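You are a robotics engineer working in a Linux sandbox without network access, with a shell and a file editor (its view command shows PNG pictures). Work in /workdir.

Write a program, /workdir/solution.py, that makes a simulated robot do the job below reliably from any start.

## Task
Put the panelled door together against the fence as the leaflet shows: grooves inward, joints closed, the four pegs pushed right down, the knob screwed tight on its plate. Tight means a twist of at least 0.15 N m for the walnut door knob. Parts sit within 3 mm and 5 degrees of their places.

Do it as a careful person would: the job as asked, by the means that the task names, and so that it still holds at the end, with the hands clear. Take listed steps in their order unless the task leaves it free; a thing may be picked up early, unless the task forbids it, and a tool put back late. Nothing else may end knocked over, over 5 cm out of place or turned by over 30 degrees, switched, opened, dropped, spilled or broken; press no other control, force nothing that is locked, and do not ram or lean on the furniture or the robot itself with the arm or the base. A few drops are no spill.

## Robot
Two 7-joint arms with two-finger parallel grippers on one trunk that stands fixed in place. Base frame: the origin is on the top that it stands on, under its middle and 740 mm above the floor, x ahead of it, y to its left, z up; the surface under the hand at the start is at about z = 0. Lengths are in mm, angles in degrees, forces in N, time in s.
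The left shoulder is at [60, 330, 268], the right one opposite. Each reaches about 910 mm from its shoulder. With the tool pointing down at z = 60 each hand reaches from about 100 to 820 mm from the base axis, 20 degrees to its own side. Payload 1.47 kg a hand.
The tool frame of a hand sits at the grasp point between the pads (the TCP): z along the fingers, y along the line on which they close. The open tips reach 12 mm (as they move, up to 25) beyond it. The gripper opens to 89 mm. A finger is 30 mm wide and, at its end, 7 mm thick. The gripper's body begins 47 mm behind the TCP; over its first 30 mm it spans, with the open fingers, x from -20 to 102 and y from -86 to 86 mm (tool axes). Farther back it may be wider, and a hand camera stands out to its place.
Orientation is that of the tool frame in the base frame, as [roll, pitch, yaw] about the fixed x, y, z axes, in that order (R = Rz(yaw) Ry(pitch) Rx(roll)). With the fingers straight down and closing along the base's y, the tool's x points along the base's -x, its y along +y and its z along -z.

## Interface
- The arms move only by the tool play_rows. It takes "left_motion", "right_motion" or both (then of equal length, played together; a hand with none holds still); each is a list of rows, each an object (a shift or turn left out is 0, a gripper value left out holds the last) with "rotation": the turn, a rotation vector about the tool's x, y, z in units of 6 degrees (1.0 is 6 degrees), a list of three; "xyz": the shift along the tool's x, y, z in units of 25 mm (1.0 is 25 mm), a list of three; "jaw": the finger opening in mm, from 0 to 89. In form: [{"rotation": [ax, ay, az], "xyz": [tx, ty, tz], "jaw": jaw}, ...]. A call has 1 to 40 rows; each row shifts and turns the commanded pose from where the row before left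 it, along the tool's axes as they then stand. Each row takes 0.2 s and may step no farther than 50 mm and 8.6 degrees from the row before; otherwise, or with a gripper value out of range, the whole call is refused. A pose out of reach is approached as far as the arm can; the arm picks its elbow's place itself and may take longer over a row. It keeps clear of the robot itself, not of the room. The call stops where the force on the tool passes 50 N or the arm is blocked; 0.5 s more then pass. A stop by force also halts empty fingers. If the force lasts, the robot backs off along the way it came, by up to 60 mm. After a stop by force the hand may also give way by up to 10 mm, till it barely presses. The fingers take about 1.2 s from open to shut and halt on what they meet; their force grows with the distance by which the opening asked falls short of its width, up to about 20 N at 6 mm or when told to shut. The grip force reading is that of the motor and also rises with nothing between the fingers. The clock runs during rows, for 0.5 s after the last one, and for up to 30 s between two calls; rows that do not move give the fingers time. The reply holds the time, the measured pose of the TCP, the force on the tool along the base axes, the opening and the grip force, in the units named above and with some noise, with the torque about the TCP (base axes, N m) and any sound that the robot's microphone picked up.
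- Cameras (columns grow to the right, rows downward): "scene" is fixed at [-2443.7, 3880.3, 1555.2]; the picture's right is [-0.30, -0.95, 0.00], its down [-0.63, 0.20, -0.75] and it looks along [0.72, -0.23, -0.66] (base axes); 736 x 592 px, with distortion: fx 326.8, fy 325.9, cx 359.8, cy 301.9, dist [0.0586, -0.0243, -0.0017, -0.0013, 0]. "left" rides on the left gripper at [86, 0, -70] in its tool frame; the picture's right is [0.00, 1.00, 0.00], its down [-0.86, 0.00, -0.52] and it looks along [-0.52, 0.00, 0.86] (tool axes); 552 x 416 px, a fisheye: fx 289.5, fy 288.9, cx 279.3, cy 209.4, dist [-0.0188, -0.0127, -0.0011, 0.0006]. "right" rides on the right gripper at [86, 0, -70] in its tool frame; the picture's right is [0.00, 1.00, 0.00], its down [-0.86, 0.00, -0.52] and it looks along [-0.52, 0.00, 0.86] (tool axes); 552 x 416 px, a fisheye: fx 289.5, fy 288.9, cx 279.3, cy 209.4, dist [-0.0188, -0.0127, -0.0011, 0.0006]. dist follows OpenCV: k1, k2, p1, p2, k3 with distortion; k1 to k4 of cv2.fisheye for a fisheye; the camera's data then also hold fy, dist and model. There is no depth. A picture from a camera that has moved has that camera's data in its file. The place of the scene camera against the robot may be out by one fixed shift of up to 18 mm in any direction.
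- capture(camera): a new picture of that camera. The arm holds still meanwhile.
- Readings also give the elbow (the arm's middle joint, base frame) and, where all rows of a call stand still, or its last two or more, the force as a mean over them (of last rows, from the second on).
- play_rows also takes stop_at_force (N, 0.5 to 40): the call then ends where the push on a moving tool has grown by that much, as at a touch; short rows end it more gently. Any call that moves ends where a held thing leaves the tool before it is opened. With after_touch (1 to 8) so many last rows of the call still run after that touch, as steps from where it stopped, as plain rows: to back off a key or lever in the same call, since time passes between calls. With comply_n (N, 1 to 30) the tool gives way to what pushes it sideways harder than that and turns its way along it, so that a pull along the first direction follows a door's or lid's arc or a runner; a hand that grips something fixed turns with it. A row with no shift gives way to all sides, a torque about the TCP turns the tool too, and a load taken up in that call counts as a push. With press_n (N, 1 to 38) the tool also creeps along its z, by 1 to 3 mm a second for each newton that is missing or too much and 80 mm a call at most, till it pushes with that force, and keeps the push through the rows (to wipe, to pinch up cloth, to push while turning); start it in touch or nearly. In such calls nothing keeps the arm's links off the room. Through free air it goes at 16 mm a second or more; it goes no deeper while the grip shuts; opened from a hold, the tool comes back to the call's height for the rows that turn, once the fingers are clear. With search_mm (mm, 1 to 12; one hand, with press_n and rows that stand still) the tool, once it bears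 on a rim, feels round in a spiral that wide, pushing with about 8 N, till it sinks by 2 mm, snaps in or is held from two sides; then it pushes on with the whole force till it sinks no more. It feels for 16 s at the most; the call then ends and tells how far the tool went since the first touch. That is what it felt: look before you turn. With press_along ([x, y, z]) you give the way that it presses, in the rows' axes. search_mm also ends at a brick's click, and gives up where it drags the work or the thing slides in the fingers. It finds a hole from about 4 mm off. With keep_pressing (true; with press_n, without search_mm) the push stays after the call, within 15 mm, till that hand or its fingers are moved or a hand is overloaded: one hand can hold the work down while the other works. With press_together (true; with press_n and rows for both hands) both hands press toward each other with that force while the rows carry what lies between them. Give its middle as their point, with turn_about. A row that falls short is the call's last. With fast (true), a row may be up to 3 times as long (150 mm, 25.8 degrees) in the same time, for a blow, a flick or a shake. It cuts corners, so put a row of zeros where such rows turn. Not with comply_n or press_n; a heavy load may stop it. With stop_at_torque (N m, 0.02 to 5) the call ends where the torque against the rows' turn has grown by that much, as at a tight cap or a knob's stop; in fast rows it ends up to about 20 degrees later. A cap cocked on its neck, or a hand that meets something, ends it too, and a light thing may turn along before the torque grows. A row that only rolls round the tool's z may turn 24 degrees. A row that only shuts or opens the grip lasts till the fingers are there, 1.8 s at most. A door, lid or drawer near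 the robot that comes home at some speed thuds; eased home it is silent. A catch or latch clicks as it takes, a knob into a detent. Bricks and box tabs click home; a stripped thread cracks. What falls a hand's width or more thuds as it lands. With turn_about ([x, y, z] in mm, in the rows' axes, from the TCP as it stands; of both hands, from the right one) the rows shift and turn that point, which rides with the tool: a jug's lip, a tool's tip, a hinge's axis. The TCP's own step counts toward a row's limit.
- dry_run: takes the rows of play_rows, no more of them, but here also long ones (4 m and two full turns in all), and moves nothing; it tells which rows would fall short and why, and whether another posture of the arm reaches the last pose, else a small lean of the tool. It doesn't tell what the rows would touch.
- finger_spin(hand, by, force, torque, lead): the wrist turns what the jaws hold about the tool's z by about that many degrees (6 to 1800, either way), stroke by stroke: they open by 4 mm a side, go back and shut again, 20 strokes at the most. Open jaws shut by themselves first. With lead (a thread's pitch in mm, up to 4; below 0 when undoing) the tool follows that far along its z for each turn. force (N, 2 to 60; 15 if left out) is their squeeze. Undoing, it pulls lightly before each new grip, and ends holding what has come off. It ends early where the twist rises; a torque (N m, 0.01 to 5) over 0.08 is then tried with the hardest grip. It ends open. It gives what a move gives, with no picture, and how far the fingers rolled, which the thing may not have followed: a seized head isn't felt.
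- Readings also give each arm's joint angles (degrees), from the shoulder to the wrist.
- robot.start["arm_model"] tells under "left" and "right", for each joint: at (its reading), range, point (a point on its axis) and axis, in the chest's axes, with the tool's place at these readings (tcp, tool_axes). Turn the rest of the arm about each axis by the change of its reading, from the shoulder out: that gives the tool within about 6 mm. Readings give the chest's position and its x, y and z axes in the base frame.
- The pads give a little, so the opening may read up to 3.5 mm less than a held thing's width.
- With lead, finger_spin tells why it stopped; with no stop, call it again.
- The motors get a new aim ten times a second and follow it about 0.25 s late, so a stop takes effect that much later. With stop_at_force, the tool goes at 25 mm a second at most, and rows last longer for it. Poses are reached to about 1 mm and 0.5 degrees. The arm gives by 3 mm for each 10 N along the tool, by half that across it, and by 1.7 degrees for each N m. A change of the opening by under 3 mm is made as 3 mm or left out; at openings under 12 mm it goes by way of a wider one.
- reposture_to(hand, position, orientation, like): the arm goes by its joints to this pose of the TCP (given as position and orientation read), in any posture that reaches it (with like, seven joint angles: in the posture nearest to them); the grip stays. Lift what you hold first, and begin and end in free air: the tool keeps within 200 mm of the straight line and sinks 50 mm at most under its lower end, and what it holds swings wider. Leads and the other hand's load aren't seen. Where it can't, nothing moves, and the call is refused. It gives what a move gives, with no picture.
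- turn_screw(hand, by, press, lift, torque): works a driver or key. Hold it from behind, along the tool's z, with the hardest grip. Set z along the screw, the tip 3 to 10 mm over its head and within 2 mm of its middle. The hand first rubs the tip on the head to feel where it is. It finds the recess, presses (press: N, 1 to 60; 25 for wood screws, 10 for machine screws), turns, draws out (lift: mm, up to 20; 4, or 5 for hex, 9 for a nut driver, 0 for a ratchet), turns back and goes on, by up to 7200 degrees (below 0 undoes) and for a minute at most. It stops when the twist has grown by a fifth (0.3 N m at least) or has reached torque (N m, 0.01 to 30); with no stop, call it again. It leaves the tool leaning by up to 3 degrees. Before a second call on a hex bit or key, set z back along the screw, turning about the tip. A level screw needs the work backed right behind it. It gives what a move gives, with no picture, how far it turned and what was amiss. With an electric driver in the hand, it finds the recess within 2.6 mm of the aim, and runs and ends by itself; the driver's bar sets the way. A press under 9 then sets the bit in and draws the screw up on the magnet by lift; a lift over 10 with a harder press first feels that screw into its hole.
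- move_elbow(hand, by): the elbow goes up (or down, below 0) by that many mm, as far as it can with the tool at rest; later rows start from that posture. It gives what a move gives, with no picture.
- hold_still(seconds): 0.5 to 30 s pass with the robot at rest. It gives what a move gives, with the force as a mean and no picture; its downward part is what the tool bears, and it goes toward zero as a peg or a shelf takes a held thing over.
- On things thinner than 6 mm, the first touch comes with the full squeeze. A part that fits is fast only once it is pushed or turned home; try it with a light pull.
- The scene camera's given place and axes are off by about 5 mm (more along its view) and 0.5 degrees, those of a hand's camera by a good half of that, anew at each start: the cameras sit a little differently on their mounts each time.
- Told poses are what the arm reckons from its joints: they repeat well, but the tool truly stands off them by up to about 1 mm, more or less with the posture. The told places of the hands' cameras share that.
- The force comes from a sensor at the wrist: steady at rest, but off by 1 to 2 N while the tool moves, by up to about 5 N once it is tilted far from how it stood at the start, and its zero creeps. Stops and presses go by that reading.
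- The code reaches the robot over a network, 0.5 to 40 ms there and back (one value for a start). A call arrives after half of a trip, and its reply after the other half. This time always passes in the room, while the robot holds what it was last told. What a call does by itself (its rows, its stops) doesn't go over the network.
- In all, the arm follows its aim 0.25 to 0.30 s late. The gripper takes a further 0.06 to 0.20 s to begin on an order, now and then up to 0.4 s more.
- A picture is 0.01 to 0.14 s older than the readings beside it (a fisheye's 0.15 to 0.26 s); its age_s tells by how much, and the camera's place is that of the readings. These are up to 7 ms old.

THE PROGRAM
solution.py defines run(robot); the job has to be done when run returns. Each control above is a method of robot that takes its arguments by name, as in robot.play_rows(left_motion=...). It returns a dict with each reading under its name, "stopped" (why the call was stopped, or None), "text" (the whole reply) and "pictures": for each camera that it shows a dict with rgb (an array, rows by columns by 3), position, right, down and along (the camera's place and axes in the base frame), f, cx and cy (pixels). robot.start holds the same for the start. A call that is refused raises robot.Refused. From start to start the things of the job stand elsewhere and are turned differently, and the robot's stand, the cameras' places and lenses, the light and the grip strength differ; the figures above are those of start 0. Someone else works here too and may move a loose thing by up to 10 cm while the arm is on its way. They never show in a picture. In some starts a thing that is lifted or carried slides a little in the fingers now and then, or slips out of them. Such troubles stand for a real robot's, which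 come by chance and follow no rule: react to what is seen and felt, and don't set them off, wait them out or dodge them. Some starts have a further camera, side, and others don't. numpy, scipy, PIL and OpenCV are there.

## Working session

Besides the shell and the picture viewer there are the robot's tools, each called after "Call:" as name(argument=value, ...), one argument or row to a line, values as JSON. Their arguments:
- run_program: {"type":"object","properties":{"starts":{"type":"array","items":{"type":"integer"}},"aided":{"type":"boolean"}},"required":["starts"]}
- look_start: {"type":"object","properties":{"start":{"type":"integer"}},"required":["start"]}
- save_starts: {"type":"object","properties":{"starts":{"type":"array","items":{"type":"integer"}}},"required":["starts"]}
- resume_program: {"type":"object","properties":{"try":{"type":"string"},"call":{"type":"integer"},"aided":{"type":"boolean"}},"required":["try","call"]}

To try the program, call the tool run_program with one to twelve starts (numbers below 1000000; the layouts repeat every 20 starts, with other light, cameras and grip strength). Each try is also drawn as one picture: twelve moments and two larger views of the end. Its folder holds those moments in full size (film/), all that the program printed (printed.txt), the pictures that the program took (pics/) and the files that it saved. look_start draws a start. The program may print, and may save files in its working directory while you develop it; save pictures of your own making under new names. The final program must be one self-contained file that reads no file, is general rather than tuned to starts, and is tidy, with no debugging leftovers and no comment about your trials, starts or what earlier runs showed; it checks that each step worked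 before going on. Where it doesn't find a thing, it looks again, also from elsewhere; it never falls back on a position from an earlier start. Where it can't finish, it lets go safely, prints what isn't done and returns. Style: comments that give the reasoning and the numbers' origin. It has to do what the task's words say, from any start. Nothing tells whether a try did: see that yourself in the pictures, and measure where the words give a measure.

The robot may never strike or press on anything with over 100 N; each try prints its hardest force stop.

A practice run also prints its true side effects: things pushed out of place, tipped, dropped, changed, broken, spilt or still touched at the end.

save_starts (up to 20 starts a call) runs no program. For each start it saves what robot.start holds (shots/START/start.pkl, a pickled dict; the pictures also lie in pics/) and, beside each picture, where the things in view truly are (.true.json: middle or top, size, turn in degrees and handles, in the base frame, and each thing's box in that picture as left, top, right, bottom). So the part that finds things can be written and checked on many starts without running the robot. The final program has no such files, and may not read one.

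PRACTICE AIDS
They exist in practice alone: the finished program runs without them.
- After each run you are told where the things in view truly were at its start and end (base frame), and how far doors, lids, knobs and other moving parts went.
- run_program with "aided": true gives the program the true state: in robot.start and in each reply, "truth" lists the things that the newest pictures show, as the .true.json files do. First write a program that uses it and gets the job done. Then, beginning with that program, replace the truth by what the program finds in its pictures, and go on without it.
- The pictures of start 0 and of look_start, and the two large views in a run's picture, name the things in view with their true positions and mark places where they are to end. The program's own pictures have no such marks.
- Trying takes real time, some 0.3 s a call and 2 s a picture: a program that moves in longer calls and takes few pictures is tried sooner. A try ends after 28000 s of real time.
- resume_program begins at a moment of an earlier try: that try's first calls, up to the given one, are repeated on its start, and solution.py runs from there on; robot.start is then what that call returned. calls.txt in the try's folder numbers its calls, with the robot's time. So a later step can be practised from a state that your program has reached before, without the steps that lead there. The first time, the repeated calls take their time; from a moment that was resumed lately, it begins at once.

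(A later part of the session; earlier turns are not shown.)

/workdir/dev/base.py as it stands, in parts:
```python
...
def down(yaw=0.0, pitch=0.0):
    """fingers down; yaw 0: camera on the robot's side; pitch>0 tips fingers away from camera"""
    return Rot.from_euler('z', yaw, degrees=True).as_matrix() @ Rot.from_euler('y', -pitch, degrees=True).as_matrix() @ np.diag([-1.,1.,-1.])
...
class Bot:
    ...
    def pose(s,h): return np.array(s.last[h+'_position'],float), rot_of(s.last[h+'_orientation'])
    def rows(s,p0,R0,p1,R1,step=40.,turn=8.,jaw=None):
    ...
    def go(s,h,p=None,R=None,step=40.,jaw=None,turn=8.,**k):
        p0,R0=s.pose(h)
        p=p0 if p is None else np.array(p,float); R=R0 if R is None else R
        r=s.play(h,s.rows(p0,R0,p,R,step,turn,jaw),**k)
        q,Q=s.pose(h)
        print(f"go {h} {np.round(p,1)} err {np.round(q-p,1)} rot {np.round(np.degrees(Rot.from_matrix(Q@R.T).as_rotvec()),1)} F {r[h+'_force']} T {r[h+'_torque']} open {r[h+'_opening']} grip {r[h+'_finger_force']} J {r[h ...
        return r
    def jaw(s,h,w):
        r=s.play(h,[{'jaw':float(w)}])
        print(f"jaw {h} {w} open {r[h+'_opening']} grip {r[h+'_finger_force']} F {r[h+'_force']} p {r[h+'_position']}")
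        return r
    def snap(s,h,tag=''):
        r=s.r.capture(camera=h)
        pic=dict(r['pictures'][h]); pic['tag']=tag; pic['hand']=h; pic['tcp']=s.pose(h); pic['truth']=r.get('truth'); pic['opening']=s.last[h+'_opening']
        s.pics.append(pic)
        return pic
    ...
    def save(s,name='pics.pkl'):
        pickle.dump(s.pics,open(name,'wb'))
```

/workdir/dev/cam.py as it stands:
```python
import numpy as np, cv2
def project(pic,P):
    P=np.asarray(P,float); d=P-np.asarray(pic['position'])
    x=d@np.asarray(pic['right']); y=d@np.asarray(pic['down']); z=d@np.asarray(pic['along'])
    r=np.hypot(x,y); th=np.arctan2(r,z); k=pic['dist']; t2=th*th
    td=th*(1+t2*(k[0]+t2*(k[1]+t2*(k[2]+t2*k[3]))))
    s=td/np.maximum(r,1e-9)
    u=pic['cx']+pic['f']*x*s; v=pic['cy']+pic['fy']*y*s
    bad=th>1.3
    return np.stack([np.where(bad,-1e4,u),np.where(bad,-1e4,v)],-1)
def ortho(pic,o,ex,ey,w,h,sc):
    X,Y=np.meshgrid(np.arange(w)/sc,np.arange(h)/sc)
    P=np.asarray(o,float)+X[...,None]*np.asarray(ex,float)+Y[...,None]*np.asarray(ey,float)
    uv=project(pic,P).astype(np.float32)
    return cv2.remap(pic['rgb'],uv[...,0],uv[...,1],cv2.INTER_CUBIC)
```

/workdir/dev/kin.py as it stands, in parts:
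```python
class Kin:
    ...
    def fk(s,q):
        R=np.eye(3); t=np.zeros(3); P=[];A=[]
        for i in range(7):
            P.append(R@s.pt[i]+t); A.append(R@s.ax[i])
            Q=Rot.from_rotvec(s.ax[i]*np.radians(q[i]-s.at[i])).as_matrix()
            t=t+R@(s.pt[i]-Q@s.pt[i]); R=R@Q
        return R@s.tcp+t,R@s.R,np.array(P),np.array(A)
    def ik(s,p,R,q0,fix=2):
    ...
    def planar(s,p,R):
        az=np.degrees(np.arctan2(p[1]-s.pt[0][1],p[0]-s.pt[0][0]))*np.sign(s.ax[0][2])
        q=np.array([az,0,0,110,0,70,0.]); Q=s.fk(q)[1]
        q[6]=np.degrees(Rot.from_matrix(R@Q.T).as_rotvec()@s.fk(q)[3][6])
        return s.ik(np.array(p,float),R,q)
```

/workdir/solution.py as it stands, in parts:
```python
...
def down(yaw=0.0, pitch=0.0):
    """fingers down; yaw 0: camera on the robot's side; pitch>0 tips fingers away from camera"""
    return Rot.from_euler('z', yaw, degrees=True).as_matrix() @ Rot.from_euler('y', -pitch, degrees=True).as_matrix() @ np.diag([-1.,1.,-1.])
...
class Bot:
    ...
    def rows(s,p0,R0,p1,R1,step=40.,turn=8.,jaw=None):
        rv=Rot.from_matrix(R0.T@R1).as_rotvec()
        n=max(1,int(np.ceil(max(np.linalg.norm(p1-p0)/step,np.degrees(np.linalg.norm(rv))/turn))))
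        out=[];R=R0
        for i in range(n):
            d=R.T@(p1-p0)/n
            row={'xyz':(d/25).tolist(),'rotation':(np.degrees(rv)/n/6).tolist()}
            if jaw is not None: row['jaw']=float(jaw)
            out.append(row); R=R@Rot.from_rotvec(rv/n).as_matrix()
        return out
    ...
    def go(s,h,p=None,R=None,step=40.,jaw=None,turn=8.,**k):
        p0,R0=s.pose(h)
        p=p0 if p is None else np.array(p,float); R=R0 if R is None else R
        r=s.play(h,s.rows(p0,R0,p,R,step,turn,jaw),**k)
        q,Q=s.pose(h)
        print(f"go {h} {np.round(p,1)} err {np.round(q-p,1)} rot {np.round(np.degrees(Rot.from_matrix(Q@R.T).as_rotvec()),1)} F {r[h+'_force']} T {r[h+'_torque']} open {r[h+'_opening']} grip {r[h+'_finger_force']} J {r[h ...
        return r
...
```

```bash
cd /workdir; cat > /tmp/t.py <<'E'
exec(open('/workdir/dev/base.py').read()); exec(open('/workdir/dev/kin.py').read())
d=pickle.load(open('/workdir/shots/0/start.pkl','rb'))
np.set_printoptions(precision=0,suppress=True,linewidth=150)
k=Kin(d,'right')
rng=np.random.default_rng(0)
for r,z in ((130,15),(130,120),(190,15)):
    print('r',r,'z',z)
    S=[]
    for j5 in (0,30,60,90,120,150,170):
        seen=[]
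        for i in range(25):
            q0=rng.uniform(k.rng[:,0],k.rng[:,1]); q0[4]=j5
            q,ok=k.ik(np.array([60+r,-330,z]),down(180),q0,fix=4)
            if ok and (q[:6]>k.rng[:6,0]).all() and (q[:6]<k.rng[:6,1]).all() and abs(q[2])<100:
                P=k.fk(q)[2]
                if any(np.abs(P[3]-e).max()<3 for e in seen): continue
                seen.append(P[3]); print('  ',q,'elbow',P[3]-[60,-330,0],'wrist',P[4]-[60,-330,0])
E
python3 /tmp/t.py
cat > dev/e3.py <<'E'
def rpy(R): return Rot.from_matrix(R).as_euler('xyz',degrees=True).tolist()
def run(robot):
    b=Bot(robot); K={h:Kin(robot.start,h) for h in('left','right')}
    def rep(h,p,R,like=None):
        k={} if like is None else {'like':[float(x) for x in like]}
        try:
            b.last=robot.reposture_to(hand=h,position=[float(x) for x in p],orientation=rpy(R),**k)
            r=b.last; print('rep',h,p,'like',None if like is None else np.round(like),'->',r[h+'_position'],r[h+'_orientation'],r[h+'_joint angles'],r[h+'_elbow'],r['clock'],r['stopped'], r['text'][:100].replace('\n','|'))
        except robot.Refused as e: print('REFUSED',p,e)
    def dry(h,p,R):
        p0,R0=b.pose(h)
        r=robot.dry_run(**{h+'_motion':b.rows(p0,R0,np.array(p,float),R,1000,180)})
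        print('dry',p,{k:v for k,v in r.items() if k not in('truth','text')},r['text'])
    p=[350,-80,150]
    rep('right',p,down(180),K['right'].planar(p,down(180))[0])
    # finger tip depth
    for w in (89,62,44,30,12,0):
        b.go('right',[330,-60,45],down(180),jaw=w); b.jaw('right',w)
        b.go('right',[330,-60,5],down(180),step=3,stop_at_force=3)
    b.go('right',[330,-60,150],down(180),jaw=70)
    dry('right',[190,-300,150],down(180))
    dry('right',[190,-300,60],down(180))
    dry('right',[250,-300,60],down(180))
    b.go('right',[300,-290,150],down(180))
    b.go('right',[250,-300,150],down(180))
    b.go('right',[190,-300,150],down(180))
    b.go('right',[190,-300,60],down(180))
    b.snap('right'); b.snap('left')
    b.go('right',[190,-300,150],down(180))
    rep('right',[190,-300,60],down(180))
    b.snap('right')
    b.go('right',[190,-300,150],down(180))
    b.go('right',[190,-300,60],down(180))
    b.save()
E
cat dev/base.py dev/kin.py dev/e3.py > solution.py
```

```text
r 130 z 15
   [ 90. -30. -66. 176. 120. -32. -97.] elbow [  47. -129.  532.] wrist [139.  75. 262.]
   [  69.  -12.  -54.  170.  150.  -20. -136.] elbow [ 29. -45. 561.] wrist [184.  53. 262.]
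   [  37.   -6.  -31.  167.  170.  -18. -165.] elbow [ 28. -13. 564.] wrist [203.  20. 262.]
r 130 z 120
   [  61.  -42.  -37.  166.  150.  -54. -130.] elbow [ -54. -161.  513.] wrist [178.  59. 367.]
   [  22.  -30.  -15.  163.  170.  -46. -163.] elbow [-89. -51. 547.] wrist [203.  22. 367.]
r 190 z 15
   [130.  83. -90. 178.  90.  83. -48.] elbow [-146.  257.  303.] wrist [139.  56. 262.]
   [105. -85. -91. 168.  90. -85. -87.] elbow [ 126. -269.  294.] wrist [186.  76. 262.]
   [ -75.   28.   93.  164.  120.  -33. -106.] elbow [  85. -119.  527.] wrist [211.  73. 262.]
   [ -66.   11.   77.  158.  150.  -22. -141.] elbow [ 75. -42. 553.] wrist [249.  48. 262.]
   [ -36.    5.   40.  156.  170.  -20. -167.] elbow [ 75. -13. 556.] wrist [264.  17. 262.]
```

Call:
run_program(
  starts=[0],
)

```text
start 0: the program ran to its end; ended at 44 s after 34 calls; force stops 0; side effects: pressed on wally- with the arm or base; picture: runs/005_start0/film.png
truly, at the start (base frame, mm): hinge stile middle [349.0, 282.0, 9.0], turned -10.0 degrees; knob stile middle [137.0, 156.0, 14.0], turned -160.0 degrees; end rail middle [183.0, 472.0, 9.0], turned -140.0 degrees; narrow rail middle [490.0, -368.0, 9.0], turned 108.0 degrees; end rail middle [575.0, 480.0, 9.0], turned 53.0 degrees; narrow rail middle [376.0, 63.0, 9.0], turned 4.0 degrees; maple panel middle [184.0, -112.0, 9.0], turned 27.0 degrees; maple panel middle [192.0, -272.0, 9.0], turned -144.0 degrees; maple panel middle [341.0, -458.0, 9.0], turned -18.0 degrees; walnut peg middle [408.0, 437.0, 23.0], turned -90.0 degrees; walnut peg middle [452.0, 437.0, 23.0], turned -90.0 degrees; walnut peg middle [408.0, 393.0, 23.0], turned -90.0 degrees; walnut peg middle [452.0, 393.0, 23.0],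 turned -90.0 degrees; brass knob plate middle [375.0, -360.0, 12.0], turned -90.0 degrees; walnut door knob middle [288.0, -202.0, 14.0], turned -89.0 degrees; door leaflet middle [583.0, 0.0, 133.0], turned -90.0 degrees
truly, at the end (base frame, mm): hinge stile middle [349.0, 282.0, 9.0], turned -10.0 degrees; knob stile middle [137.0, 156.0, 14.0], turned -160.0 degrees; end rail middle [183.0, 472.0, 9.0], turned -140.0 degrees; narrow rail middle [490.0, -368.0, 9.0], turned 108.0 degrees; end rail middle [575.0, 480.0, 9.0], turned 53.0 degrees; narrow rail middle [376.0, 63.0, 9.0], turned 4.0 degrees; maple panel middle [184.0, -112.0, 9.0], turned 27.0 degrees; maple panel middle [192.0, -272.0, 9.0], turned -144.0 degrees; maple panel middle [341.0, -458.0, 9.0], turned -18.0 degrees; walnut peg middle [408.0, 437.0, 23.0], turned -90.0 degrees; walnut peg middle [452.0, 437.0, 23.0], turned -90.0 degrees; walnut peg middle [408.0, 393.0, 23.0], turned -90.0 degrees; walnut peg middle [452.0, 393.0, 23.0], turned -90.0 degrees; brass knob plate middle [375.0, -360.0, 12.0], turned -90.0 degrees; walnut door knob middle [288.0, -202.0, 14.0], turned -89.0 degrees; door leaflet middle [583.0, 0.0, 133.0], turned -90.0 degrees
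ht hand would fall short: row 1 (row 1: joint 2, 4 at its end (1 is at the shoulder); short by 35.0 mm and 0.0 degrees; another posture of the arm reaches the last pose)
dry [250, -300, 60] {'stopped': None, 'every row is in reach': '', 'pictures': {}} every row is in reach
go right [ 300. -290.  150.] err [ 0.7 -0.6 -0.9] rot [ 0.2  0.2 -0.1] F [0.3, 0.0, 0.0] T [0.0, 0.05, 0.0] open 69.6 grip 0.1 J [22.8, -43.8, -14.3, 165.8, -11.4, 57.8, 18.6] t 35.4 stop None
go right [ 250. -300.  150.] err [1.1 0.1 0. ] rot [ 0.  -0.1  0.4] F [0.3, -0.1, -0.2] T [0.02, 0.04, 0.01] open 69.6 grip 0.0 J [20.2, -61.2, -12.0, 173.0, -11.3, 68.0, 18.3] t 36.5 stop None
go right [ 190. -300.  150.] err [-0.4  0.4 -0.4] rot [ 0.  -0.3  0.2] F [0.4, -0.1, 0.0] T [0.02, 0.06, 0.0] open 69.6 grip 0.1 J [20.2, -87.4, -6.9, 179.8, -7.0, 87.4, 20.0] t 37.5 stop None
go right [ 190. -300.   60.] err [-2.9 -7.  78.3] rot [-0.2  0.4 -1.7] F [0.0, 0.0, 0.1] T [0.0, -0.01, 0.0] open 69.6 grip 0.1 J [28.8, -91.3, -19.5, 181.1, -19.5, 90.7, 30.8] t 38.8 stop stopped in row 2 (right hand): the arm was blocked (forearm on something outside); the commanded pose is now the measured one
go right [ 190. -300.  150.] err [-1.9 -5.6 -8.9] rot [ 0.4  0.1 -2.1] F [-0.1, -0.3, 0.2] T [0.04, -0.01, 0.01] open 69.6 grip 0.0 J [28.7, -91.4, -19.6, 180.7, -19.2, 90.6, 31.0] t 39.7 stop stopped in row 1 (right hand): the arm was blocked (forearm on something outside); the commanded pose is now the measured one
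rep right [190, -300, 60] like None -> [189.0, -299.2, 143.0] [-177.8, 0.2, -1.5] [28.7, -91.1, -20.2, 180.4, -18.2, 89.7, 30.3] [-189.2, -486.8, 312.1] 40.7 stopped (right hand): the arm was blocked (forearm on something outside); the commanded pose is now the measured one clock: 40.7|left_position: [455.3, 368.1, 259.1]|left_orientation: [-180.0, 0.0, -180.0]|left_force:
go right [ 190. -300.  150.] err [ 0.   0.8 -5.2] rot [ 2.4 -0.  -1.7] F [0.1, -0.2, -0.1] T [0.02, 0.01, 0.01] open 69.6 grip 0.1 J [28.7, -91.0, -20.1, 180.2, -18.1, 89.6, 30.5] t 41.5 stop stopped in row 1 (right hand): the arm was blocked (forearm on something outside); the commanded pose is now the measured one
go right [ 190. -300.   60.] err [ 0.5 -1.1 84.2] rot [ 2.1  0.1 -2.4] F [0.4, -0.1, 0.1] T [0.02, 0.06, 0.01] open 69.6 grip 0.1 J [26.0, -89.9, -18.1, 180.4, -16.2, 88.7, 28.4] t 43.7 stop stopped in row 2 (right hand): the arm was blocked (forearm on something outside); the commanded pose is now the measured one
```

```bash
cd /workdir; cut -c1-330 runs/005_start0/printed.txt | head -26;  python3 - <<'E'
import pickle,sys,numpy as np,cv2
sys.path.insert(0,'/workdir/dev')
from cam import *
P=pickle.load(open('/workdir/runs/004_start0/pics.pkl','rb'))
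d=pickle.load(open('/workdir/shots/0/start.pkl','rb'))
L=[d['pictures']['right'],d['pictures']['left'],P[1],P[15]]
ims=[]
for p in L:
    im=ortho(p,[850,750,0],[0,-1,0],[-1,0,0],int(1500*.6),int(1100*.6),.6).copy()
    for x in range(-200,851,100): cv2.putText(im,str(x),(0,int((850-x)*.6)+4),0,.4,(255,255,0)); cv2.line(im,(30,int((850-x)*.6)),(900,int((850-x)*.6)),(255,255,0),1) if x in(0,700) else 0
    for y in range(-700,701,100): cv2.putText(im,str(y),(int((750-y)*.6)-12,12),0,.4,(255,255,0)); cv2.line(im,(int((750-y)*.6),15),(int((750-y)*.6),660),(255,255,0),1) if y in(-500,600) else 0
    ims.append(im)
cv2.imwrite('/workdir/v/a.png',np.vstack([np.hstack(ims[:2]),np.hstack(ims[2:])])[...,::-1])
E
```

```text
rep right [350, -80, 150] like [ 41. -10.   0. 142.  -0.  49.  41.] -> [349.6, -80.1, 150.0] [180.0, -0.2, -0.2] [35.3, -10.5, 5.5, 142.0, 1.1, 48.3, 40.1] [55.0, -327.0, 566.1] 4.5 None clock: 4.5|left_position: [454.8, 368.4, 257.9]|left_orientation: [-180.0, 0.0, -180.0]|left_force: 
go right [330. -60.  45.] err [-0.4 -0.2  0.3] rot [-0.2  0.3  0.3] F [0.3, -0.4, 0.5] T [0.06, 0.04, 0.0] open 88.8 grip 0.2 J [36.4, 4.4, 8.4, 147.0, -1.1, 29.0, 45.4] t 5.7 stop None
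jaw right 89 open 88.8 grip 0.0 F [0.1, -0.1, 0.2] p [329.2, -60.0, 44.9]
go right [330. -60.   5.] err [ 0.9 -0.7  7.3] rot [-0.   0.1  0. ] F [0.0, -0.5, 0.8] T [0.0, 0.01, -0.01] open 88.8 grip 0.1 J [41.4, 10.4, 3.2, 147.3, -1.4, 22.3, 45.8] t 9.7 stop stopped in row 14 (right hand): the force on the tool changed by as much as was asked; the commanded pose now lies on the row's line, as far along 
go right [330. -60.  45.] err [-0.6  0.9 -0.7] rot [-0.  0.  0.] F [0.1, -0.4, 0.0] T [0.05, 0.01, 0.0] open 62.0 grip 0.0 J [41.3, 4.6, 3.8, 147.2, -0.5, 28.3, 45.5] t 11.0 stop None
jaw right 62 open 62.0 grip 0.1 F [0.2, -0.3, 0.2] p [329.4, -59.1, 44.2]
go right [330. -60.   5.] err [-0.1  0.  15.7] rot [-0.   0.1  0. ] F [-0.2, -0.1, 0.9] T [0.0, -0.01, 0.01] open 62.0 grip 0.1 J [41.2, 8.8, 3.6, 147.4, -1.3, 23.9, 45.9] t 14.3 stop stopped in row 11 (right hand): the force on the tool changed by as much as was asked; the commanded pose now lies on the row's line, as far along
go right [330. -60.  45.] err [-0.3 -0.1 -0.4] rot [ 0.2 -0.5  0. ] F [0.3, 0.0, -0.1] T [0.01, 0.04, 0.01] open 44.0 grip 0.0 J [41.1, 4.2, 3.9, 147.7, -1.0, 27.6, 45.9] t 15.6 stop None
jaw right 44 open 44.0 grip 0.1 F [0.4, 0.0, 0.0] p [329.7, -60.1, 44.6]
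go right [330. -60.   5.] err [-0.2 -0.2 18.8] rot [-0.1  0.1  0. ] F [0.3, -0.4, 0.9] T [0.04, 0.03, 0.0] open 44.0 grip 0.0 J [40.9, 8.3, 3.9, 147.3, -1.3, 24.5, 45.9] t 18.8 stop stopped in row 10 (right hand): the force on the tool changed by as much as was asked; the commanded pose now lies on the row's line, as far along a
go right [330. -60.  45.] err [-0.2 -0.2  0.3] rot [ 0.1 -0.  -0.1] F [0.1, -0.2, 0.1] T [0.03, 0.02, 0.01] open 30.0 grip 0.2 J [40.7, 4.3, 4.2, 147.3, -0.6, 28.3, 45.5] t 20.1 stop None
jaw right 30 open 30.0 grip 0.1 F [0.3, -0.1, 0.0] p [329.8, -60.3, 45.3]
go right [330. -60.   5.] err [ 0.6  0.5 19.9] rot [-0.   0.  -0.1] F [0.1, -0.3, 0.5] T [0.04, 0.0, 0.01] open 30.0 grip 0.0 J [40.7, 8.1, 4.1, 147.2, -1.4, 24.6, 46.1] t 23.1 stop stopped in row 9 (right hand): the force on the tool changed by as much as was asked; the commanded pose now lies on the row's line, as far along as
go right [330. -60.  45.] err [-0.5 -0.4 -0.2] rot [-0.   0.  -0.1] F [0.1, 0.0, 0.1] T [0.0, 0.02, 0.01] open 12.0 grip 0.2 J [40.5, 4.3, 4.4, 147.4, -0.7, 28.3, 45.6] t 24.4 stop None
jaw right 12 open 12.0 grip 0.1 F [0.2, -0.1, 0.3] p [329.5, -60.5, 44.7]
go right [330. -60.   5.] err [-0.6 -0.1 20.1] rot [-0.   0.  -0.1] F [0.2, -0.3, 0.5] T [0.03, 0.04, 0.01] open 12.0 grip 0.0 J [40.5, 7.9, 4.3, 147.5, -1.4, 24.6, 46.1] t 27.5 stop stopped in row 9 (right hand): the force on the tool changed by as much as was asked; the commanded pose now lies on the row's line, as far along a
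go right [330. -60.  45.] err [ 0.4 -0.4  0. ] rot [0.  0.  0.4] F [0.3, -0.1, 0.1] T [0.01, 0.04, 0.0] open 0.0 grip 16.2 J [40.2, 4.4, 4.6, 147.2, -0.7, 28.4, 45.0] t 28.8 stop None
jaw right 0 open 0.0 grip 15.8 F [0.4, -0.1, 0.0] p [330.4, -60.4, 44.9]
go right [330. -60.   5.] err [ 0.8 -0.2 19.2] rot [-0.  0.  0.] F [0.3, 0.0, 0.6] T [0.01, 0.02, 0.01] open 0.0 grip 15.9 J [40.2, 8.2, 4.5, 147.3, -1.6, 24.6, 46.1] t 32.0 stop stopped in row 9 (right hand): the force on the tool changed by as much as was asked; the commanded pose now lies on the row's line, as far along as th
go right [330. -60. 150.] err [-1.  -0.3 -0.3] rot [-0.1 -0.3 -0.1] F [0.1, -0.2, -0.1] T [0.02, 0.01, 0.0] open 69.6 grip 0.2 J [39.6, -10.9, 5.6, 142.4, 1.0, 48.3, 44.4] t 33.5 stop None
dry [190, -300, 150] {'stopped': None, 'every row is in reach': '', 'pictures': {}} every row is in reach
dry [190, -300, 60] {'stopped': None, 'right hand would fall short': 'row 1 (row 1: joint 2, 4 at its end (1 is at the shoulder); short by 35.0 mm and 0.0 degrees; another posture of the arm reaches the last pose)', 'pictures': {}} right hand would fall short: row 1 (row 1: joint 2, 4 at its end (1 is at the shoulder); short by 
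dry [250, -300, 60] {'stopped': None, 'every row is in reach': '', 'pictures': {}} every row is in reach
go right [ 300. -290.  150.] err [ 0.7 -0.6 -0.9] rot [ 0.2  0.2 -0.1] F [0.3, 0.0, 0.0] T [0.0, 0.05, 0.0] open 69.6 grip 0.1 J [22.8, -43.8, -14.3, 165.8, -11.4, 57.8, 18.6] t 35.4 stop None
go right [ 250. -300.  150.] err [1.1 0.1 0. ] rot [ 0.  -0.1  0.4] F [0.3, -0.1, -0.2] T [0.02, 0.04, 0.01] open 69.6 grip 0.0 J [20.2, -61.2, -12.0, 173.0, -11.3, 68.0, 18.3] t 36.5 stop None
go right [ 190. -300.  150.] err [-0.4  0.4 -0.4] rot [ 0.  -0.3  0.2] F [0.4, -0.1, 0.0] T [0.02, 0.06, 0.0] open 69.6 grip 0.1 J [20.2, -87.4, -6.9, 179.8, -7.0, 87.4, 20.0] t 37.5 stop None
```

View /workdir/v/a.png

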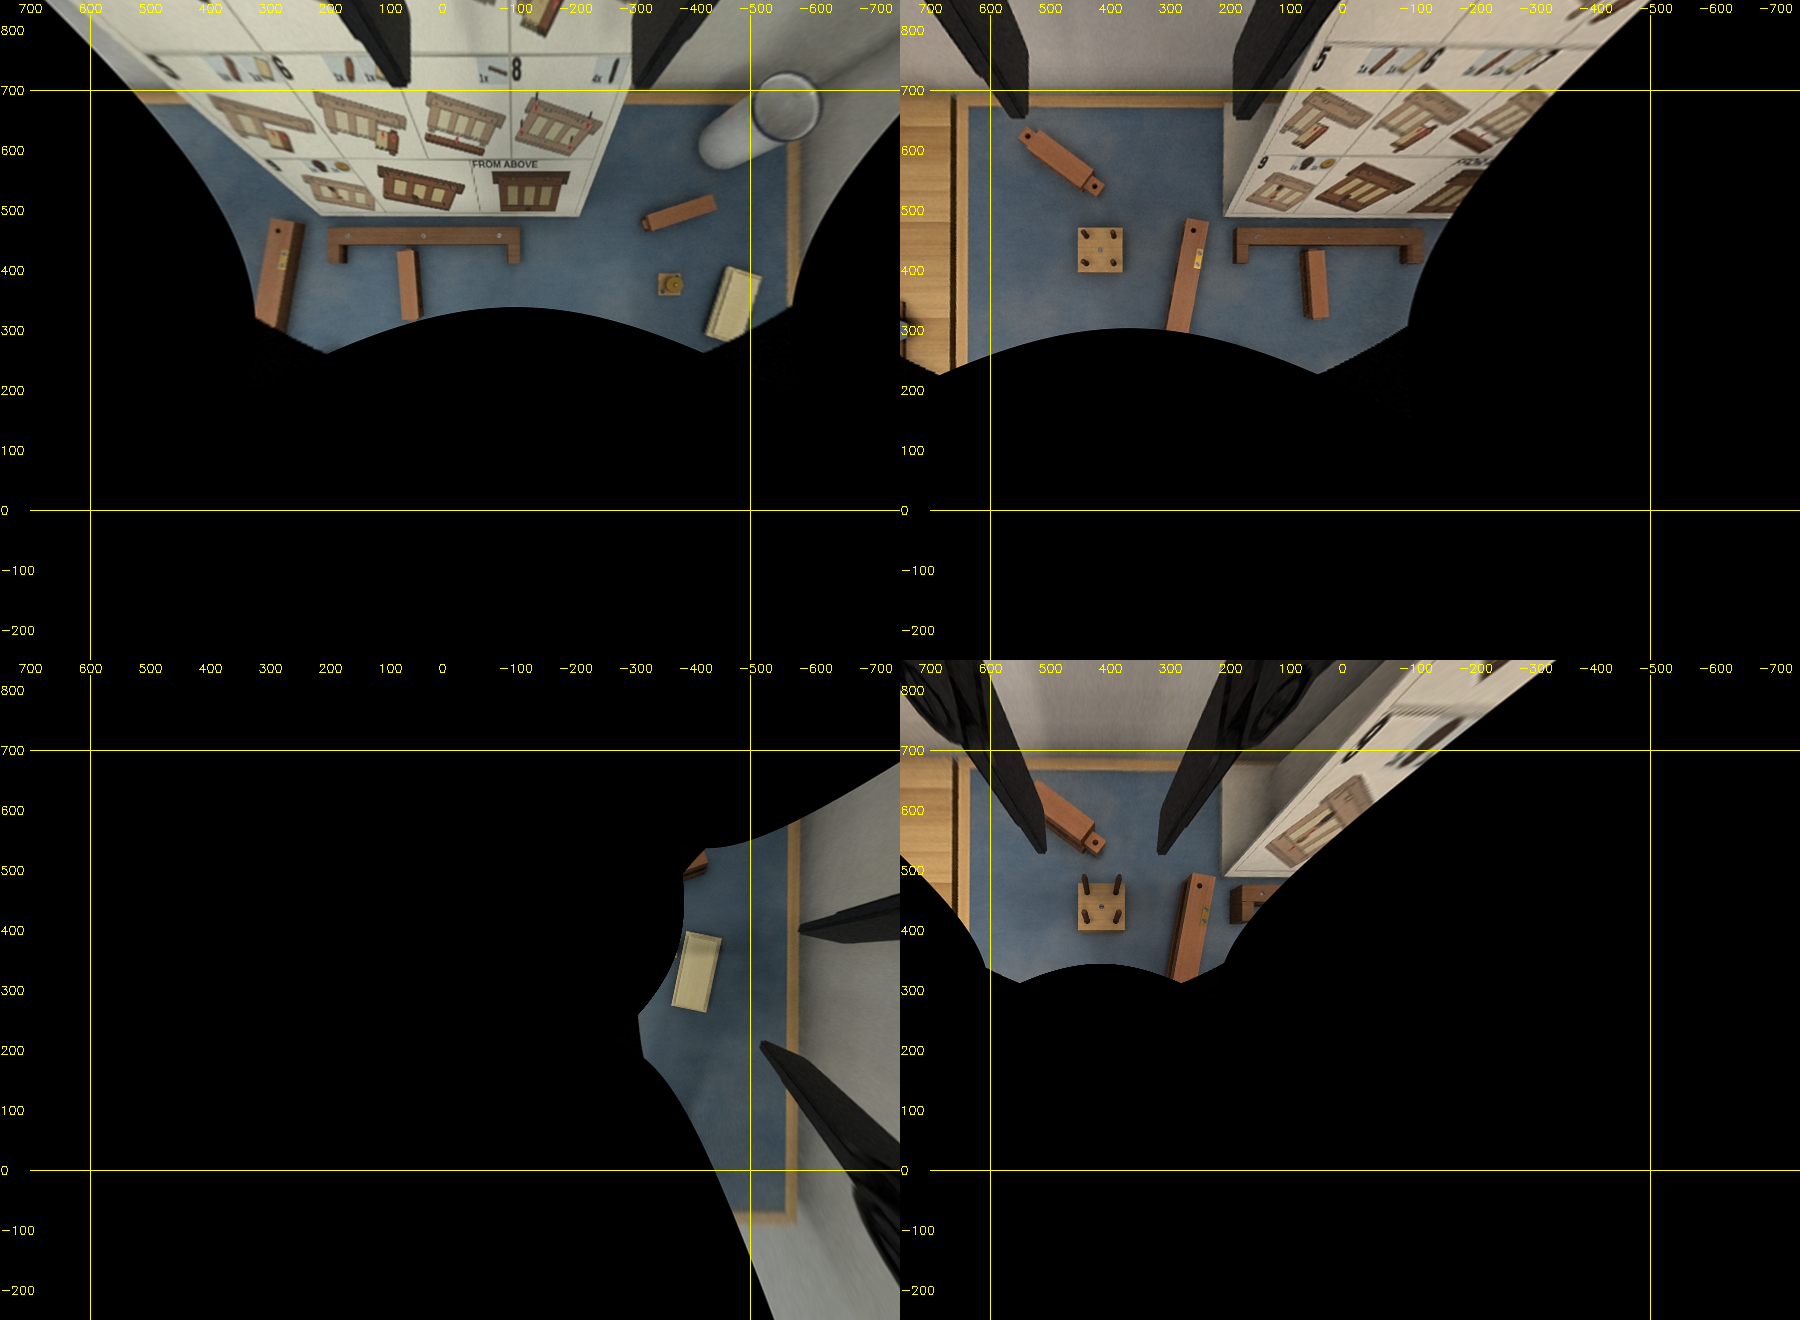

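```bash
cd /workdir; grep -o 'stop stopped.*' runs/005_start0/printed.txt | sed 's/row [0-9]*/row N/' | sort | uniq -c
cat > dev/base.py <<'E'
import numpy as np, cv2, pickle, math
from scipy.spatial.transform import Rotation as Rot

def rot_of(rpy): return Rot.from_euler('xyz', rpy, degrees=True).as_matrix()
def rpy(R): return Rot.from_matrix(R).as_euler('xyz',degrees=True).tolist()
def down(yaw=0.0, pitch=0.0):
    """fingers down; yaw 0: camera on the robot's side; pitch>0 tips fingers away from camera"""
    return Rot.from_euler('z', yaw, degrees=True).as_matrix() @ Rot.from_euler('y', -pitch, degrees=True).as_matrix() @ np.diag([-1.,1.,-1.])
def tip(w): return 25.2-55+math.sqrt(55**2-(w/2-9.5)**2)
CAM=np.array([86.,0,-70.])
np.set_printoptions(precision=2,suppress=True,linewidth=200)
class Bot:
    def __init__(s, robot):
        s.r=robot; s.last=robot.start; s.n=0; s.pics=[]
        s.cmd={h:s.pose(h) for h in('left','right')}; s.K={h:Kin(robot.start,h) for h in('left','right')}
    def pose(s,h): return np.array(s.last[h+'_position'],float), rot_of(s.last[h+'_orientation'])
    def rows(s,p0,R0,p1,R1,step=40.,turn=8.,jaw=None):
        rv=Rot.from_matrix(R0.T@R1).as_rotvec()
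        n=max(1,int(np.ceil(max(np.linalg.norm(p1-p0)/step,np.degrees(np.linalg.norm(rv))/turn))))
        out=[];R=R0
        for i in range(n):
            d=R.T@(p1-p0)/n
            row={'xyz':(d/25).tolist(),'rotation':(np.degrees(rv)/n/6).tolist()}
            if jaw is not None: row['jaw']=float(jaw)
            out.append(row); R=R@Rot.from_rotvec(rv/n).as_matrix()
        return out
    def play(s,h,rows,**k):
        for i in range(0,len(rows),40):
            s.last=s.r.play_rows(**{h+'_motion':rows[i:i+40]},**k)
            if s.last['stopped']: break
        return s.last
    def show(s,tag,h,p,R):
        r=s.last; q,Q=s.pose(h)
        snd=[f'{k}: {v}' for k,v in r.items() if 'sound' in k or 'heard' in k]
        print(f"{tag} {h[0]} {np.round(p,1)} err {np.round(q-p,1)} rot {np.round(np.degrees(Rot.from_matrix(Q@R.T).as_rotvec()),1)} F {r[h+'_force']} T {r[h+'_torque']} w {r[h+'_opening']} g {r[h+'_finger_force']} J {np.round(r[h+'_joint angles']).astype(int)} t {r['clock']} {(r['stopped'] or '')[:s.n or 75]} {snd or ''}")
    def go(s,h,p=None,R=None,step=40.,jaw=None,turn=8.,rest=0,**k):
        p0,R0=s.cmd[h]
        p=p0 if p is None else np.array(p,float); R=R0 if R is None else R
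        r=s.play(h,s.rows(p0,R0,p,R,step,turn,jaw)+[{}]*rest,**k)
        s.cmd[h]=(p,R); q,Q=s.pose(h)
        if r['stopped']:
            if "row's line" in r['stopped']:
                d=p-p0; f=(q-p0)@d/(d@d); s.cmd[h]=(p0+f*d,R)
            else: s.cmd[h]=(q,Q)
        s.show('go',h,p,R)
        return r
    def rel(s,h,d,**k): return s.go(h,s.cmd[h][0]+np.array(d,float),**k)
    def rep(s,h,p,R,like=None):
        p=np.array(p,float)
        if like is None: like=s.K[h].planar(p,R)[0]
        try:
            s.last=s.r.reposture_to(hand=h,position=p.tolist(),orientation=rpy(R),like=[float(x) for x in like])
        except s.r.Refused as e:
            print('REFUSED',p,np.round(like),e); return False
        s.cmd[h]=s.pose(h) if s.last['stopped'] else (p,R)
        s.show(f'rep{np.round(like).astype(int)}',h,p,R); return True
    def jaw(s,h,w):
        r=s.play(h,[{'jaw':float(w)}])
        s.show(f'jaw {w}',h,*s.cmd[h])
        return r
    def snap(s,h,tag=''):
        r=s.r.capture(camera=h)
        pic=dict(r['pictures'][h]); pic['tag']=tag; pic['hand']=h; pic['tcp']=s.pose(h); pic['truth']=r.get('truth'); pic['opening']=s.last[h+'_opening']
        s.pics.append(pic)
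        return pic
    def save(s,name='pics.pkl'):
        pickle.dump(s.pics,open(name,'wb'))
E
cat > dev/e4.py <<'E'
def run(robot):
    b=Bot(robot); h='right'
    b.rep('left',[330,400,250],down(120))
    b.rep(h,[380,40,130],down(90+45))
    for yaw in (135,180,225,270,315,360): 
        b.go(h,[380,40,130],down(yaw),turn=8,rest=2); b.snap(h,'fence')
    b.go(h,[380,40,130],down(270))
    for p in ([400,150,70],[400,40,70],[400,-70,70]):
        b.go(h,p,down(270 if p[1]<100 else 180),rest=2); b.snap(h,'fence')
    b.go(h,[340,-60,100],down(180))
    print('accuracy')
    for i in range(3): b.go(h)
    for d in ([0.3,0,0],[0.3,0,0],[0,0.3,0],[0,0.3,0],[0,0,-0.3],[0,0,-0.3],[-5,0,0],[5,0,0],[0,0,-40],[0,0,40],[0,0,-40]): b.rel(h,d)
    b.last=robot.hold_still(seconds=2); b.show('hold',h,*b.cmd[h])
    b.last=robot.hold_still(seconds=5); b.show('hold',h,*b.cmd[h])
    print('flipped')
    b.go(h,[340,-250,200],down(180))
    k=b.K[h]
    for yaw in (0,90,270):
        for r in (200,160,130):
            p=np.array([60+r*np.cos(0.4),-330+r*np.sin(0.4),130])
            q,ok=k.ik(p,down(yaw),[60,-30,-30,160,150,-45,-130+180-yaw],fix=4)
            if b.rep(h,p,down(yaw),q):
                p0,R0=b.cmd[h]
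                for z in (90,60,22):
                    print('  dry',z,robot.dry_run(right_motion=b.rows(p0,R0,np.array([p[0],p[1],z]),R0,40,180))['text'])
    b.go(h,[p[0],p[1],55]); b.snap(h); b.snap('left')
    b.go(h,[p[0],p[1],130])
    b.go(h,[300,-200,130])
    b.save()
E
cat dev/base.py dev/kin.py dev/e4.py > solution.py
```

```text
      4 stop stopped in row N (right hand): the arm was blocked (forearm on something outside); the commanded pose is now the measured one
      6 stop stopped in row N (right hand): the force on the tool changed by as much as was asked; the commanded pose now lies on the row's line, as far along as the tool got
```

Call:
run_program(
  starts=[0],
  aided=true,
)

```text
start 0: the program ran to its end; ended at 73 s after 68 calls; force stops 0; side effects: none; picture: runs/006_start0/film.png
truly, at the start (base frame, mm): hinge stile middle [349.0, 282.0, 9.0], turned -10.0 degrees; knob stile middle [137.0, 156.0, 14.0], turned -160.0 degrees; end rail middle [183.0, 472.0, 9.0], turned -140.0 degrees; narrow rail middle [490.0, -368.0, 9.0], turned 108.0 degrees; end rail middle [575.0, 480.0, 9.0], turned 53.0 degrees; narrow rail middle [376.0, 63.0, 9.0], turned 4.0 degrees; maple panel middle [184.0, -112.0, 9.0], turned 27.0 degrees; maple panel middle [192.0, -272.0, 9.0], turned -144.0 degrees; maple panel middle [341.0, -458.0, 9.0], turned -18.0 degrees; walnut peg middle [408.0, 437.0, 23.0], turned -90.0 degrees; walnut peg middle [452.0, 437.0, 23.0], turned -90.0 degrees; walnut peg middle [408.0, 393.0, 23.0], turned -90.0 degrees; walnut peg middle [452.0, 393.0, 23.0], turned -90.0 degrees; brass knob plate middle [375.0, -360.0, 12.0], turned -90.0 degrees; walnut door knob middle [288.0, -202.0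, 14.0], turned -89.0 degrees; door leaflet middle [583.0, 0.0, 133.0], turned -90.0 degrees
truly, at the end (base frame, mm): hinge stile middle [349.0, 282.0, 9.0], turned -10.0 degrees; knob stile middle [137.0, 156.0, 14.0], turned -160.0 degrees; end rail middle [183.0, 472.0, 9.0], turned -140.0 degrees; narrow rail middle [490.0, -368.0, 9.0], turned 108.0 degrees; end rail middle [575.0, 480.0, 9.0], turned 53.0 degrees; narrow rail middle [339.0, 110.0, 9.0], turned 12.0 degrees; maple panel middle [184.0, -112.0, 9.0], turned 27.0 degrees; maple panel middle [192.0, -272.0, 9.0], turned -144.0 degrees; maple panel middle [341.0, -458.0, 9.0], turned -18.0 degrees; walnut peg middle [408.0, 437.0, 23.0], turned -90.0 degrees; walnut peg middle [452.0, 437.0, 23.0], turned -90.0 degrees; walnut peg middle [408.0, 393.0, 23.0], turned -90.0 degrees; walnut peg middle [452.0, 393.0, 23.0], turned -90.0 degrees; brass knob plate middle [375.0, -360.0, 12.0], turned -90.0 degrees; walnut door knob middle [288.0, -202.0, 14.0], turned -89.0 degrees; door leaflet middle [583.0, 0.0, 133.0], turned -90.0 degrees
0.5 -0.5 -0.2] rot [ 0.2 -0.1  0.1] F [0.5, 0.5, 0.1] T [-0.08, 0.08, 0.0] w 88.8 g 0.1 J [ 18 -35  -2 153  -1  62  17] t 57.3  
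rep[ 92 -30 -52 152 150 -51  64] r [ 244.2 -252.1  130. ] err [ 0.2  0.  -0.5] rot [-0.1 -0.2  0.2] F [-0.2, -0.3, -0.1] T [0.06, 0.0, 0.01] w 88.8 g 0.0 J [ 90 -28 -51 152 152 -50  61] t 61.1  
  dry 90 every row is in reach
  dry 60 every row is in reach
  dry 22 every row is in reach
REFUSED [ 207.37 -267.69  130.  ] [ 86. -37. -42. 159. 150. -54.  69.] it found no way there; nothing moved
REFUSED [ 179.74 -279.38  130.  ] [ 85. -45. -37. 165. 150. -57.  75.] it found no way there; nothing moved
rep[ 93 -29 -52 152 150 -51 -26] r [ 244.2 -252.1  130. ] err [-0.2  0.2 -0.1] rot [-0. -0.  0.] F [0.3, 0.2, 0.3] T [-0.03, 0.05, 0.01] w 88.8 g 0.1 J [ 92 -29 -52 152 151 -51 -27] t 63.6  
  dry 90 every row is in reach
  dry 60 every row is in reach
  dry 22 every row is in reach
rep[ 86 -37 -42 159 150 -54 -21] r [ 207.4 -267.7  130. ] err [ 0.2 -0.4  0. ] rot [ 0.1 -0.1 -0. ] F [0.3, 0.3, -0.3] T [-0.05, 0.05, 0.01] w 88.8 g 0.0 J [ 85 -37 -42 160 150 -53 -22] t 64.5  
  dry 90 every row is in reach
  dry 60 every row is in reach
  dry 22 every row is in reach
REFUSED [ 179.74 -279.38  130.  ] [ 85. -45. -37. 165. 150. -57. -15.] it found no way there; nothing moved
rep[ 93 -30 -52 152 150 -51 154] r [ 244.2 -252.1  130. ] err [-0.6  0.2 -0.4] rot [ 0.1 -0.  -0.1] F [0.0, -0.1, -0.3] T [0.01, -0.01, 0.0] w 88.8 g 0.0 J [ 88 -27 -50 151 153 -50 150] t 68.6  
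  dry 90 every row is in reach
  dry 60 every row is in reach
  dry 22 every row is in reach
rep[ 86 -37 -42 159 150 -54 159] r [ 207.4 -267.7  130. ] err [-0.4 -0.3 -0.3] rot [ 0.1 -0.3 -0. ] F [-0.2, 0.0, -0.2] T [0.0, -0.03, 0.0] w 88.8 g 0.0 J [ 81 -35 -39 159 153 -52 155] t 69.6  
  dry 90 every row is in reach
  dry 60 every row is in reach
  dry 22 every row is in reach
REFUSED [ 179.74 -279.38  130.  ] [ 85. -45. -37. 165. 150. -57. 165.] it found no way there; nothing moved
go r [ 179.7 -279.4   55. ] err [10.8  4.6 29.3] rot [-0.  -0.2  0. ] F [0.2, 0.1, 0.4] T [-0.02, 0.03, 0.01] w 88.8 g 0.1 J [ 80 -30 -40 166 151 -42 156] t 70.6  
go r [ 179.7 -279.4  130. ] err [ 10.7   4.6 -40.9] rot [-0.  -0.2  0. ] F [0.1, 0.2, -0.4] T [-0.03, 0.02, 0.01] w 88.8 g 0.1 J [ 79 -31 -39 166 152 -43 156] t 71.3  
go r [ 300. -200.  130.] err [ 11.4   4.4 -40.9] rot [ 0.1 -0.1  0.1] F [-0.2, 0.0, -0.2] T [0.0, -0.02, 0.01] w 88.8 g 0.1 J [ 144  -17 -106  136  155  -42  146] t 72.9
```

```bash
cd /workdir; sed 's/ T \[[^]]*\]//; s/ w 88.8 g ...//' runs/006_start0/printed.txt | cut -c1-200 | head -30;  python3 - <<'E'
import pickle,sys,numpy as np,cv2
P=pickle.load(open('/workdir/runs/006_start0/pics.pkl','rb'))
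ims=[p['rgb'] for p in P]
while len(ims)%4: ims.append(ims[0]*0)
cv2.imwrite('/workdir/v/a.png',cv2.resize(np.vstack([np.hstack(ims[i*4:i*4+4]) for i in range(len(ims)//4)])[...,::-1],None,fx=.75,fy=.75,interpolation=cv2.INTER_AREA))
for p in P[:7]:
    t,R=p['tcp']; print(np.round(R.T@(p['position']-t),2), np.round(R.T@p['right'],4), np.round(R.T@p['along'],4),p['age_s'])
E
```

```text
rep[-15 -40   0 147   0  72 -75] l [330. 400. 250.] err [ 0.3 -0.1 -0.2] rot [ 0.1 -0.1  0.3] F [0.2, -0.2, -0.1] J [-13 -40  -1 148  -1  72 -73] t 5.3  
rep[ 49  11   0 121   0  48  94] r [380.  40. 130.] err [-0.1  0.6  0.3] rot [0.1 0.  0.1] F [0.0, -0.1, 0.0] J [ 45  11   4 121  -1  48  95] t 10.9  
go r [380.  40. 130.] err [0.  0.5 0.4] rot [0.1 0.  0.1] F [0.1, 0.1, 0.0] J [ 45  11   4 121  -1  48  95] t 12.0  
go r [380.  40. 130.] err [-0.1  0.6  0.3] rot [-0.   0.1  0.1] F [0.1, 0.0, 0.1] J [ 41  11   9 121  -2  48  51] t 14.2  
go r [380.  40. 130.] err [-0.3 -0.2  0.3] rot [-0.1  0.1  0.1] F [0.4, -0.1, 0.0] J [ 36  11  13 121  -3  49   6] t 16.3  
go r [380.  40. 130.] err [ 0.  -0.1  0.2] rot [-0.1 -0.   0.2] F [0.3, -0.1, 0.1] J [ 36  11  14 121  -3  49 -38] t 18.5  
go r [380.  40. 130.] err [0.  0.2 0.4] rot [ 0.1 -0.1 -0.1] F [0.4, 0.1, 0.1] J [ 32  11  18 121  -5  48 -82] t 20.7  
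go r [380.  40. 130.] err [0.1 0.  0.2] rot [ 0.2 -0.1  0. ] F [0.2, -0.2, -0.1] J [  27   11   23  121   -6   48 -126] t 22.8  
go r [380.  40. 130.] err [ 0.5 -0.1 -0.1] rot [ 0.   0.  -0.1] F [0.1, 0.0, 0.1] J [ 34  11  15 121  -4  48 -38] t 25.8  
go r [400. 150.  70.] err [0.1 0.1 0.1] rot [-0.1  0.1  0.2] F [0.1, -0.1, 0.0] J [54 33  0 98  0 49 55] t 29.1  
go r [400.  40.  70.] err [0.2 0.1 0.1] rot [ 0.2 -0.1 -0.2] F [0.0, -0.2, 0.2] J [ 32  20  16 120  -8  40 -36] t 32.5  
go r [400. -70.  70.] err [-0.2 -0.3  0.1] rot [ 0.2 -0.2 -0.3] F [0.2, 0.3, 0.1] J [ 22   8  15 137  -3  35 -50] t 34.1  
go r [340. -60. 100.] err [-0.6  0.   0.1] rot [0.2 0.  0.2] F [0.3, -0.2, 0.0] J [ 28  -3  16 144   2  39  42] t 37.0  
accuracy
go r [340. -60. 100.] err [ 0.3 -0.3  0. ] rot [0.2 0.2 0.2] F [0.1, -0.2, 0.0] J [ 28  -3  16 144   2  39  42] t 37.8  
go r [340. -60. 100.] err [ 0.2 -0.3  0. ] rot [0.2 0.2 0.2] F [0.2, -0.3, -0.1] J [ 28  -3  16 144   2  39  42] t 38.5  
go r [340. -60. 100.] err [ 0.2 -0.3  0. ] rot [0.2 0.2 0.2] F [0.3, -0.3, -0.1] J [ 28  -3  16 144   2  39  42] t 39.3  
go r [340.3 -60.  100. ] err [-0.1 -0.3  0. ] rot [0.2 0.2 0.2] F [0.3, -0.3, -0.1] J [ 28  -3  16 144   2  39  42] t 40.0  
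go r [340.6 -60.  100. ] err [-0.4 -0.3  0. ] rot [0.2 0.2 0.2] F [0.5, -0.3, 0.0] J [ 28  -3  16 144   2  39  42] t 40.8  
go r [340.6 -59.7 100. ] err [-0.4 -0.6  0. ] rot [0.2 0.1 0.2] F [0.4, -0.1, 0.0] J [ 28  -3  16 144   2  39  42] t 41.6  
go r [340.6 -59.4 100. ] err [0.1 0.  0.1] rot [0.2 0.1 0.2] F [0.4, -0.1, 0.0] J [ 28  -3  16 144   2  39  42] t 42.3  
go r [340.6 -59.4  99.7] err [0.1 0.  0.4] rot [0.2 0.2 0.2] F [0.5, -0.2, 0.0] J [ 28  -3  16 144   2  39  42] t 43.1  
go r [340.6 -59.4  99.4] err [0.1 0.  0.7] rot [0.2 0.1 0.2] F [0.3, -0.1, -0.1] J [ 28  -3  16 144   2  39  42] t 43.8  
go r [335.6 -59.4  99.4] err [ 0.2 -0.5 -0.3] rot [0.2 0.2 0.2] F [0.7, 0.0, -0.5] J [ 28  -4  17 145   2  39  43] t 44.6  
go r [340.6 -59.4  99.4] err [-0.1 -0.4 -0.1] rot [0.2 0.2 0.2] F [0.3, 0.1, 0.1] J [ 28  -3  16 144   2  39  42] t 45.3  
go r [340.6 -59.4  59.4] err [ 0.  -0.4 -0. ] rot [0.2 0.3 0.2] F [0.4, 0.3, 0.1] J [ 27   3  16 145  -1  32  44] t 46.1  
go r [340.6 -59.4  99.4] err [ 0.2 -0.5  0. ] rot [ 0.  -0.1  0.1] F [0.3, 0.2, -0.1] J [ 27  -3  17 144   1  39  43] t 46.8  
go r [340.6 -59.4  59.4] err [-0.3 -0.7 -0.2] rot [-0.2  0.1  0.1] F [-0.2, 0.1, 0.3] J [ 27   3  17 145  -2  32  45] t 47.6  
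hold r [340.6 -59.4  59.4] err [-0.4 -0.6 -0. ] rot [-0.1 -0.   0.1] F [0.1, 0.1, 0.0] J [ 27   3  17 145  -2  32  45] t 50.1  
hold r [340.6 -59.4  59.4] err [-0.4 -0.6 -0. ] rot [-0.1 -0.   0.1] F [0.1, 0.0, 0.1] J [ 27   3  17 145  -2  32  45] t 55.6  
[ 86.22   0.24 -69.75] [0.0017 1.     0.001 ] [-0.5177  0.      0.8555] 0.211
[ 85.98   0.25 -69.75] [0.0022 1.     0.0014] [-0.516  -0.      0.8567] 0.24
[ 85.79  -0.2  -69.45] [1.6e-03 1.0e+00 3.0e-04] [-5.155e-01  7.000e-04  8.569e-01] 0.235
[ 85.98  -0.3  -69.85] [ 8.e-04  1.e+00 -5.e-04] [-0.5158  0.0009  0.8568] 0.217
[ 86.2  -0.1 -69.6] [ 0.0016  1.     -0.0015] [-0.5174  0.0022  0.8557] 0.212
[ 8.658e+01  4.000e-02 -6.945e+01] [ 0.0017  1.     -0.001 ] [-0.5184  0.0017  0.8551] 0.24
[ 85.88   0.52 -69.65] [2.1e-03 1.0e+00 9.0e-04] [-5.169e-01  3.000e-04  8.560e-01] 0.233
```

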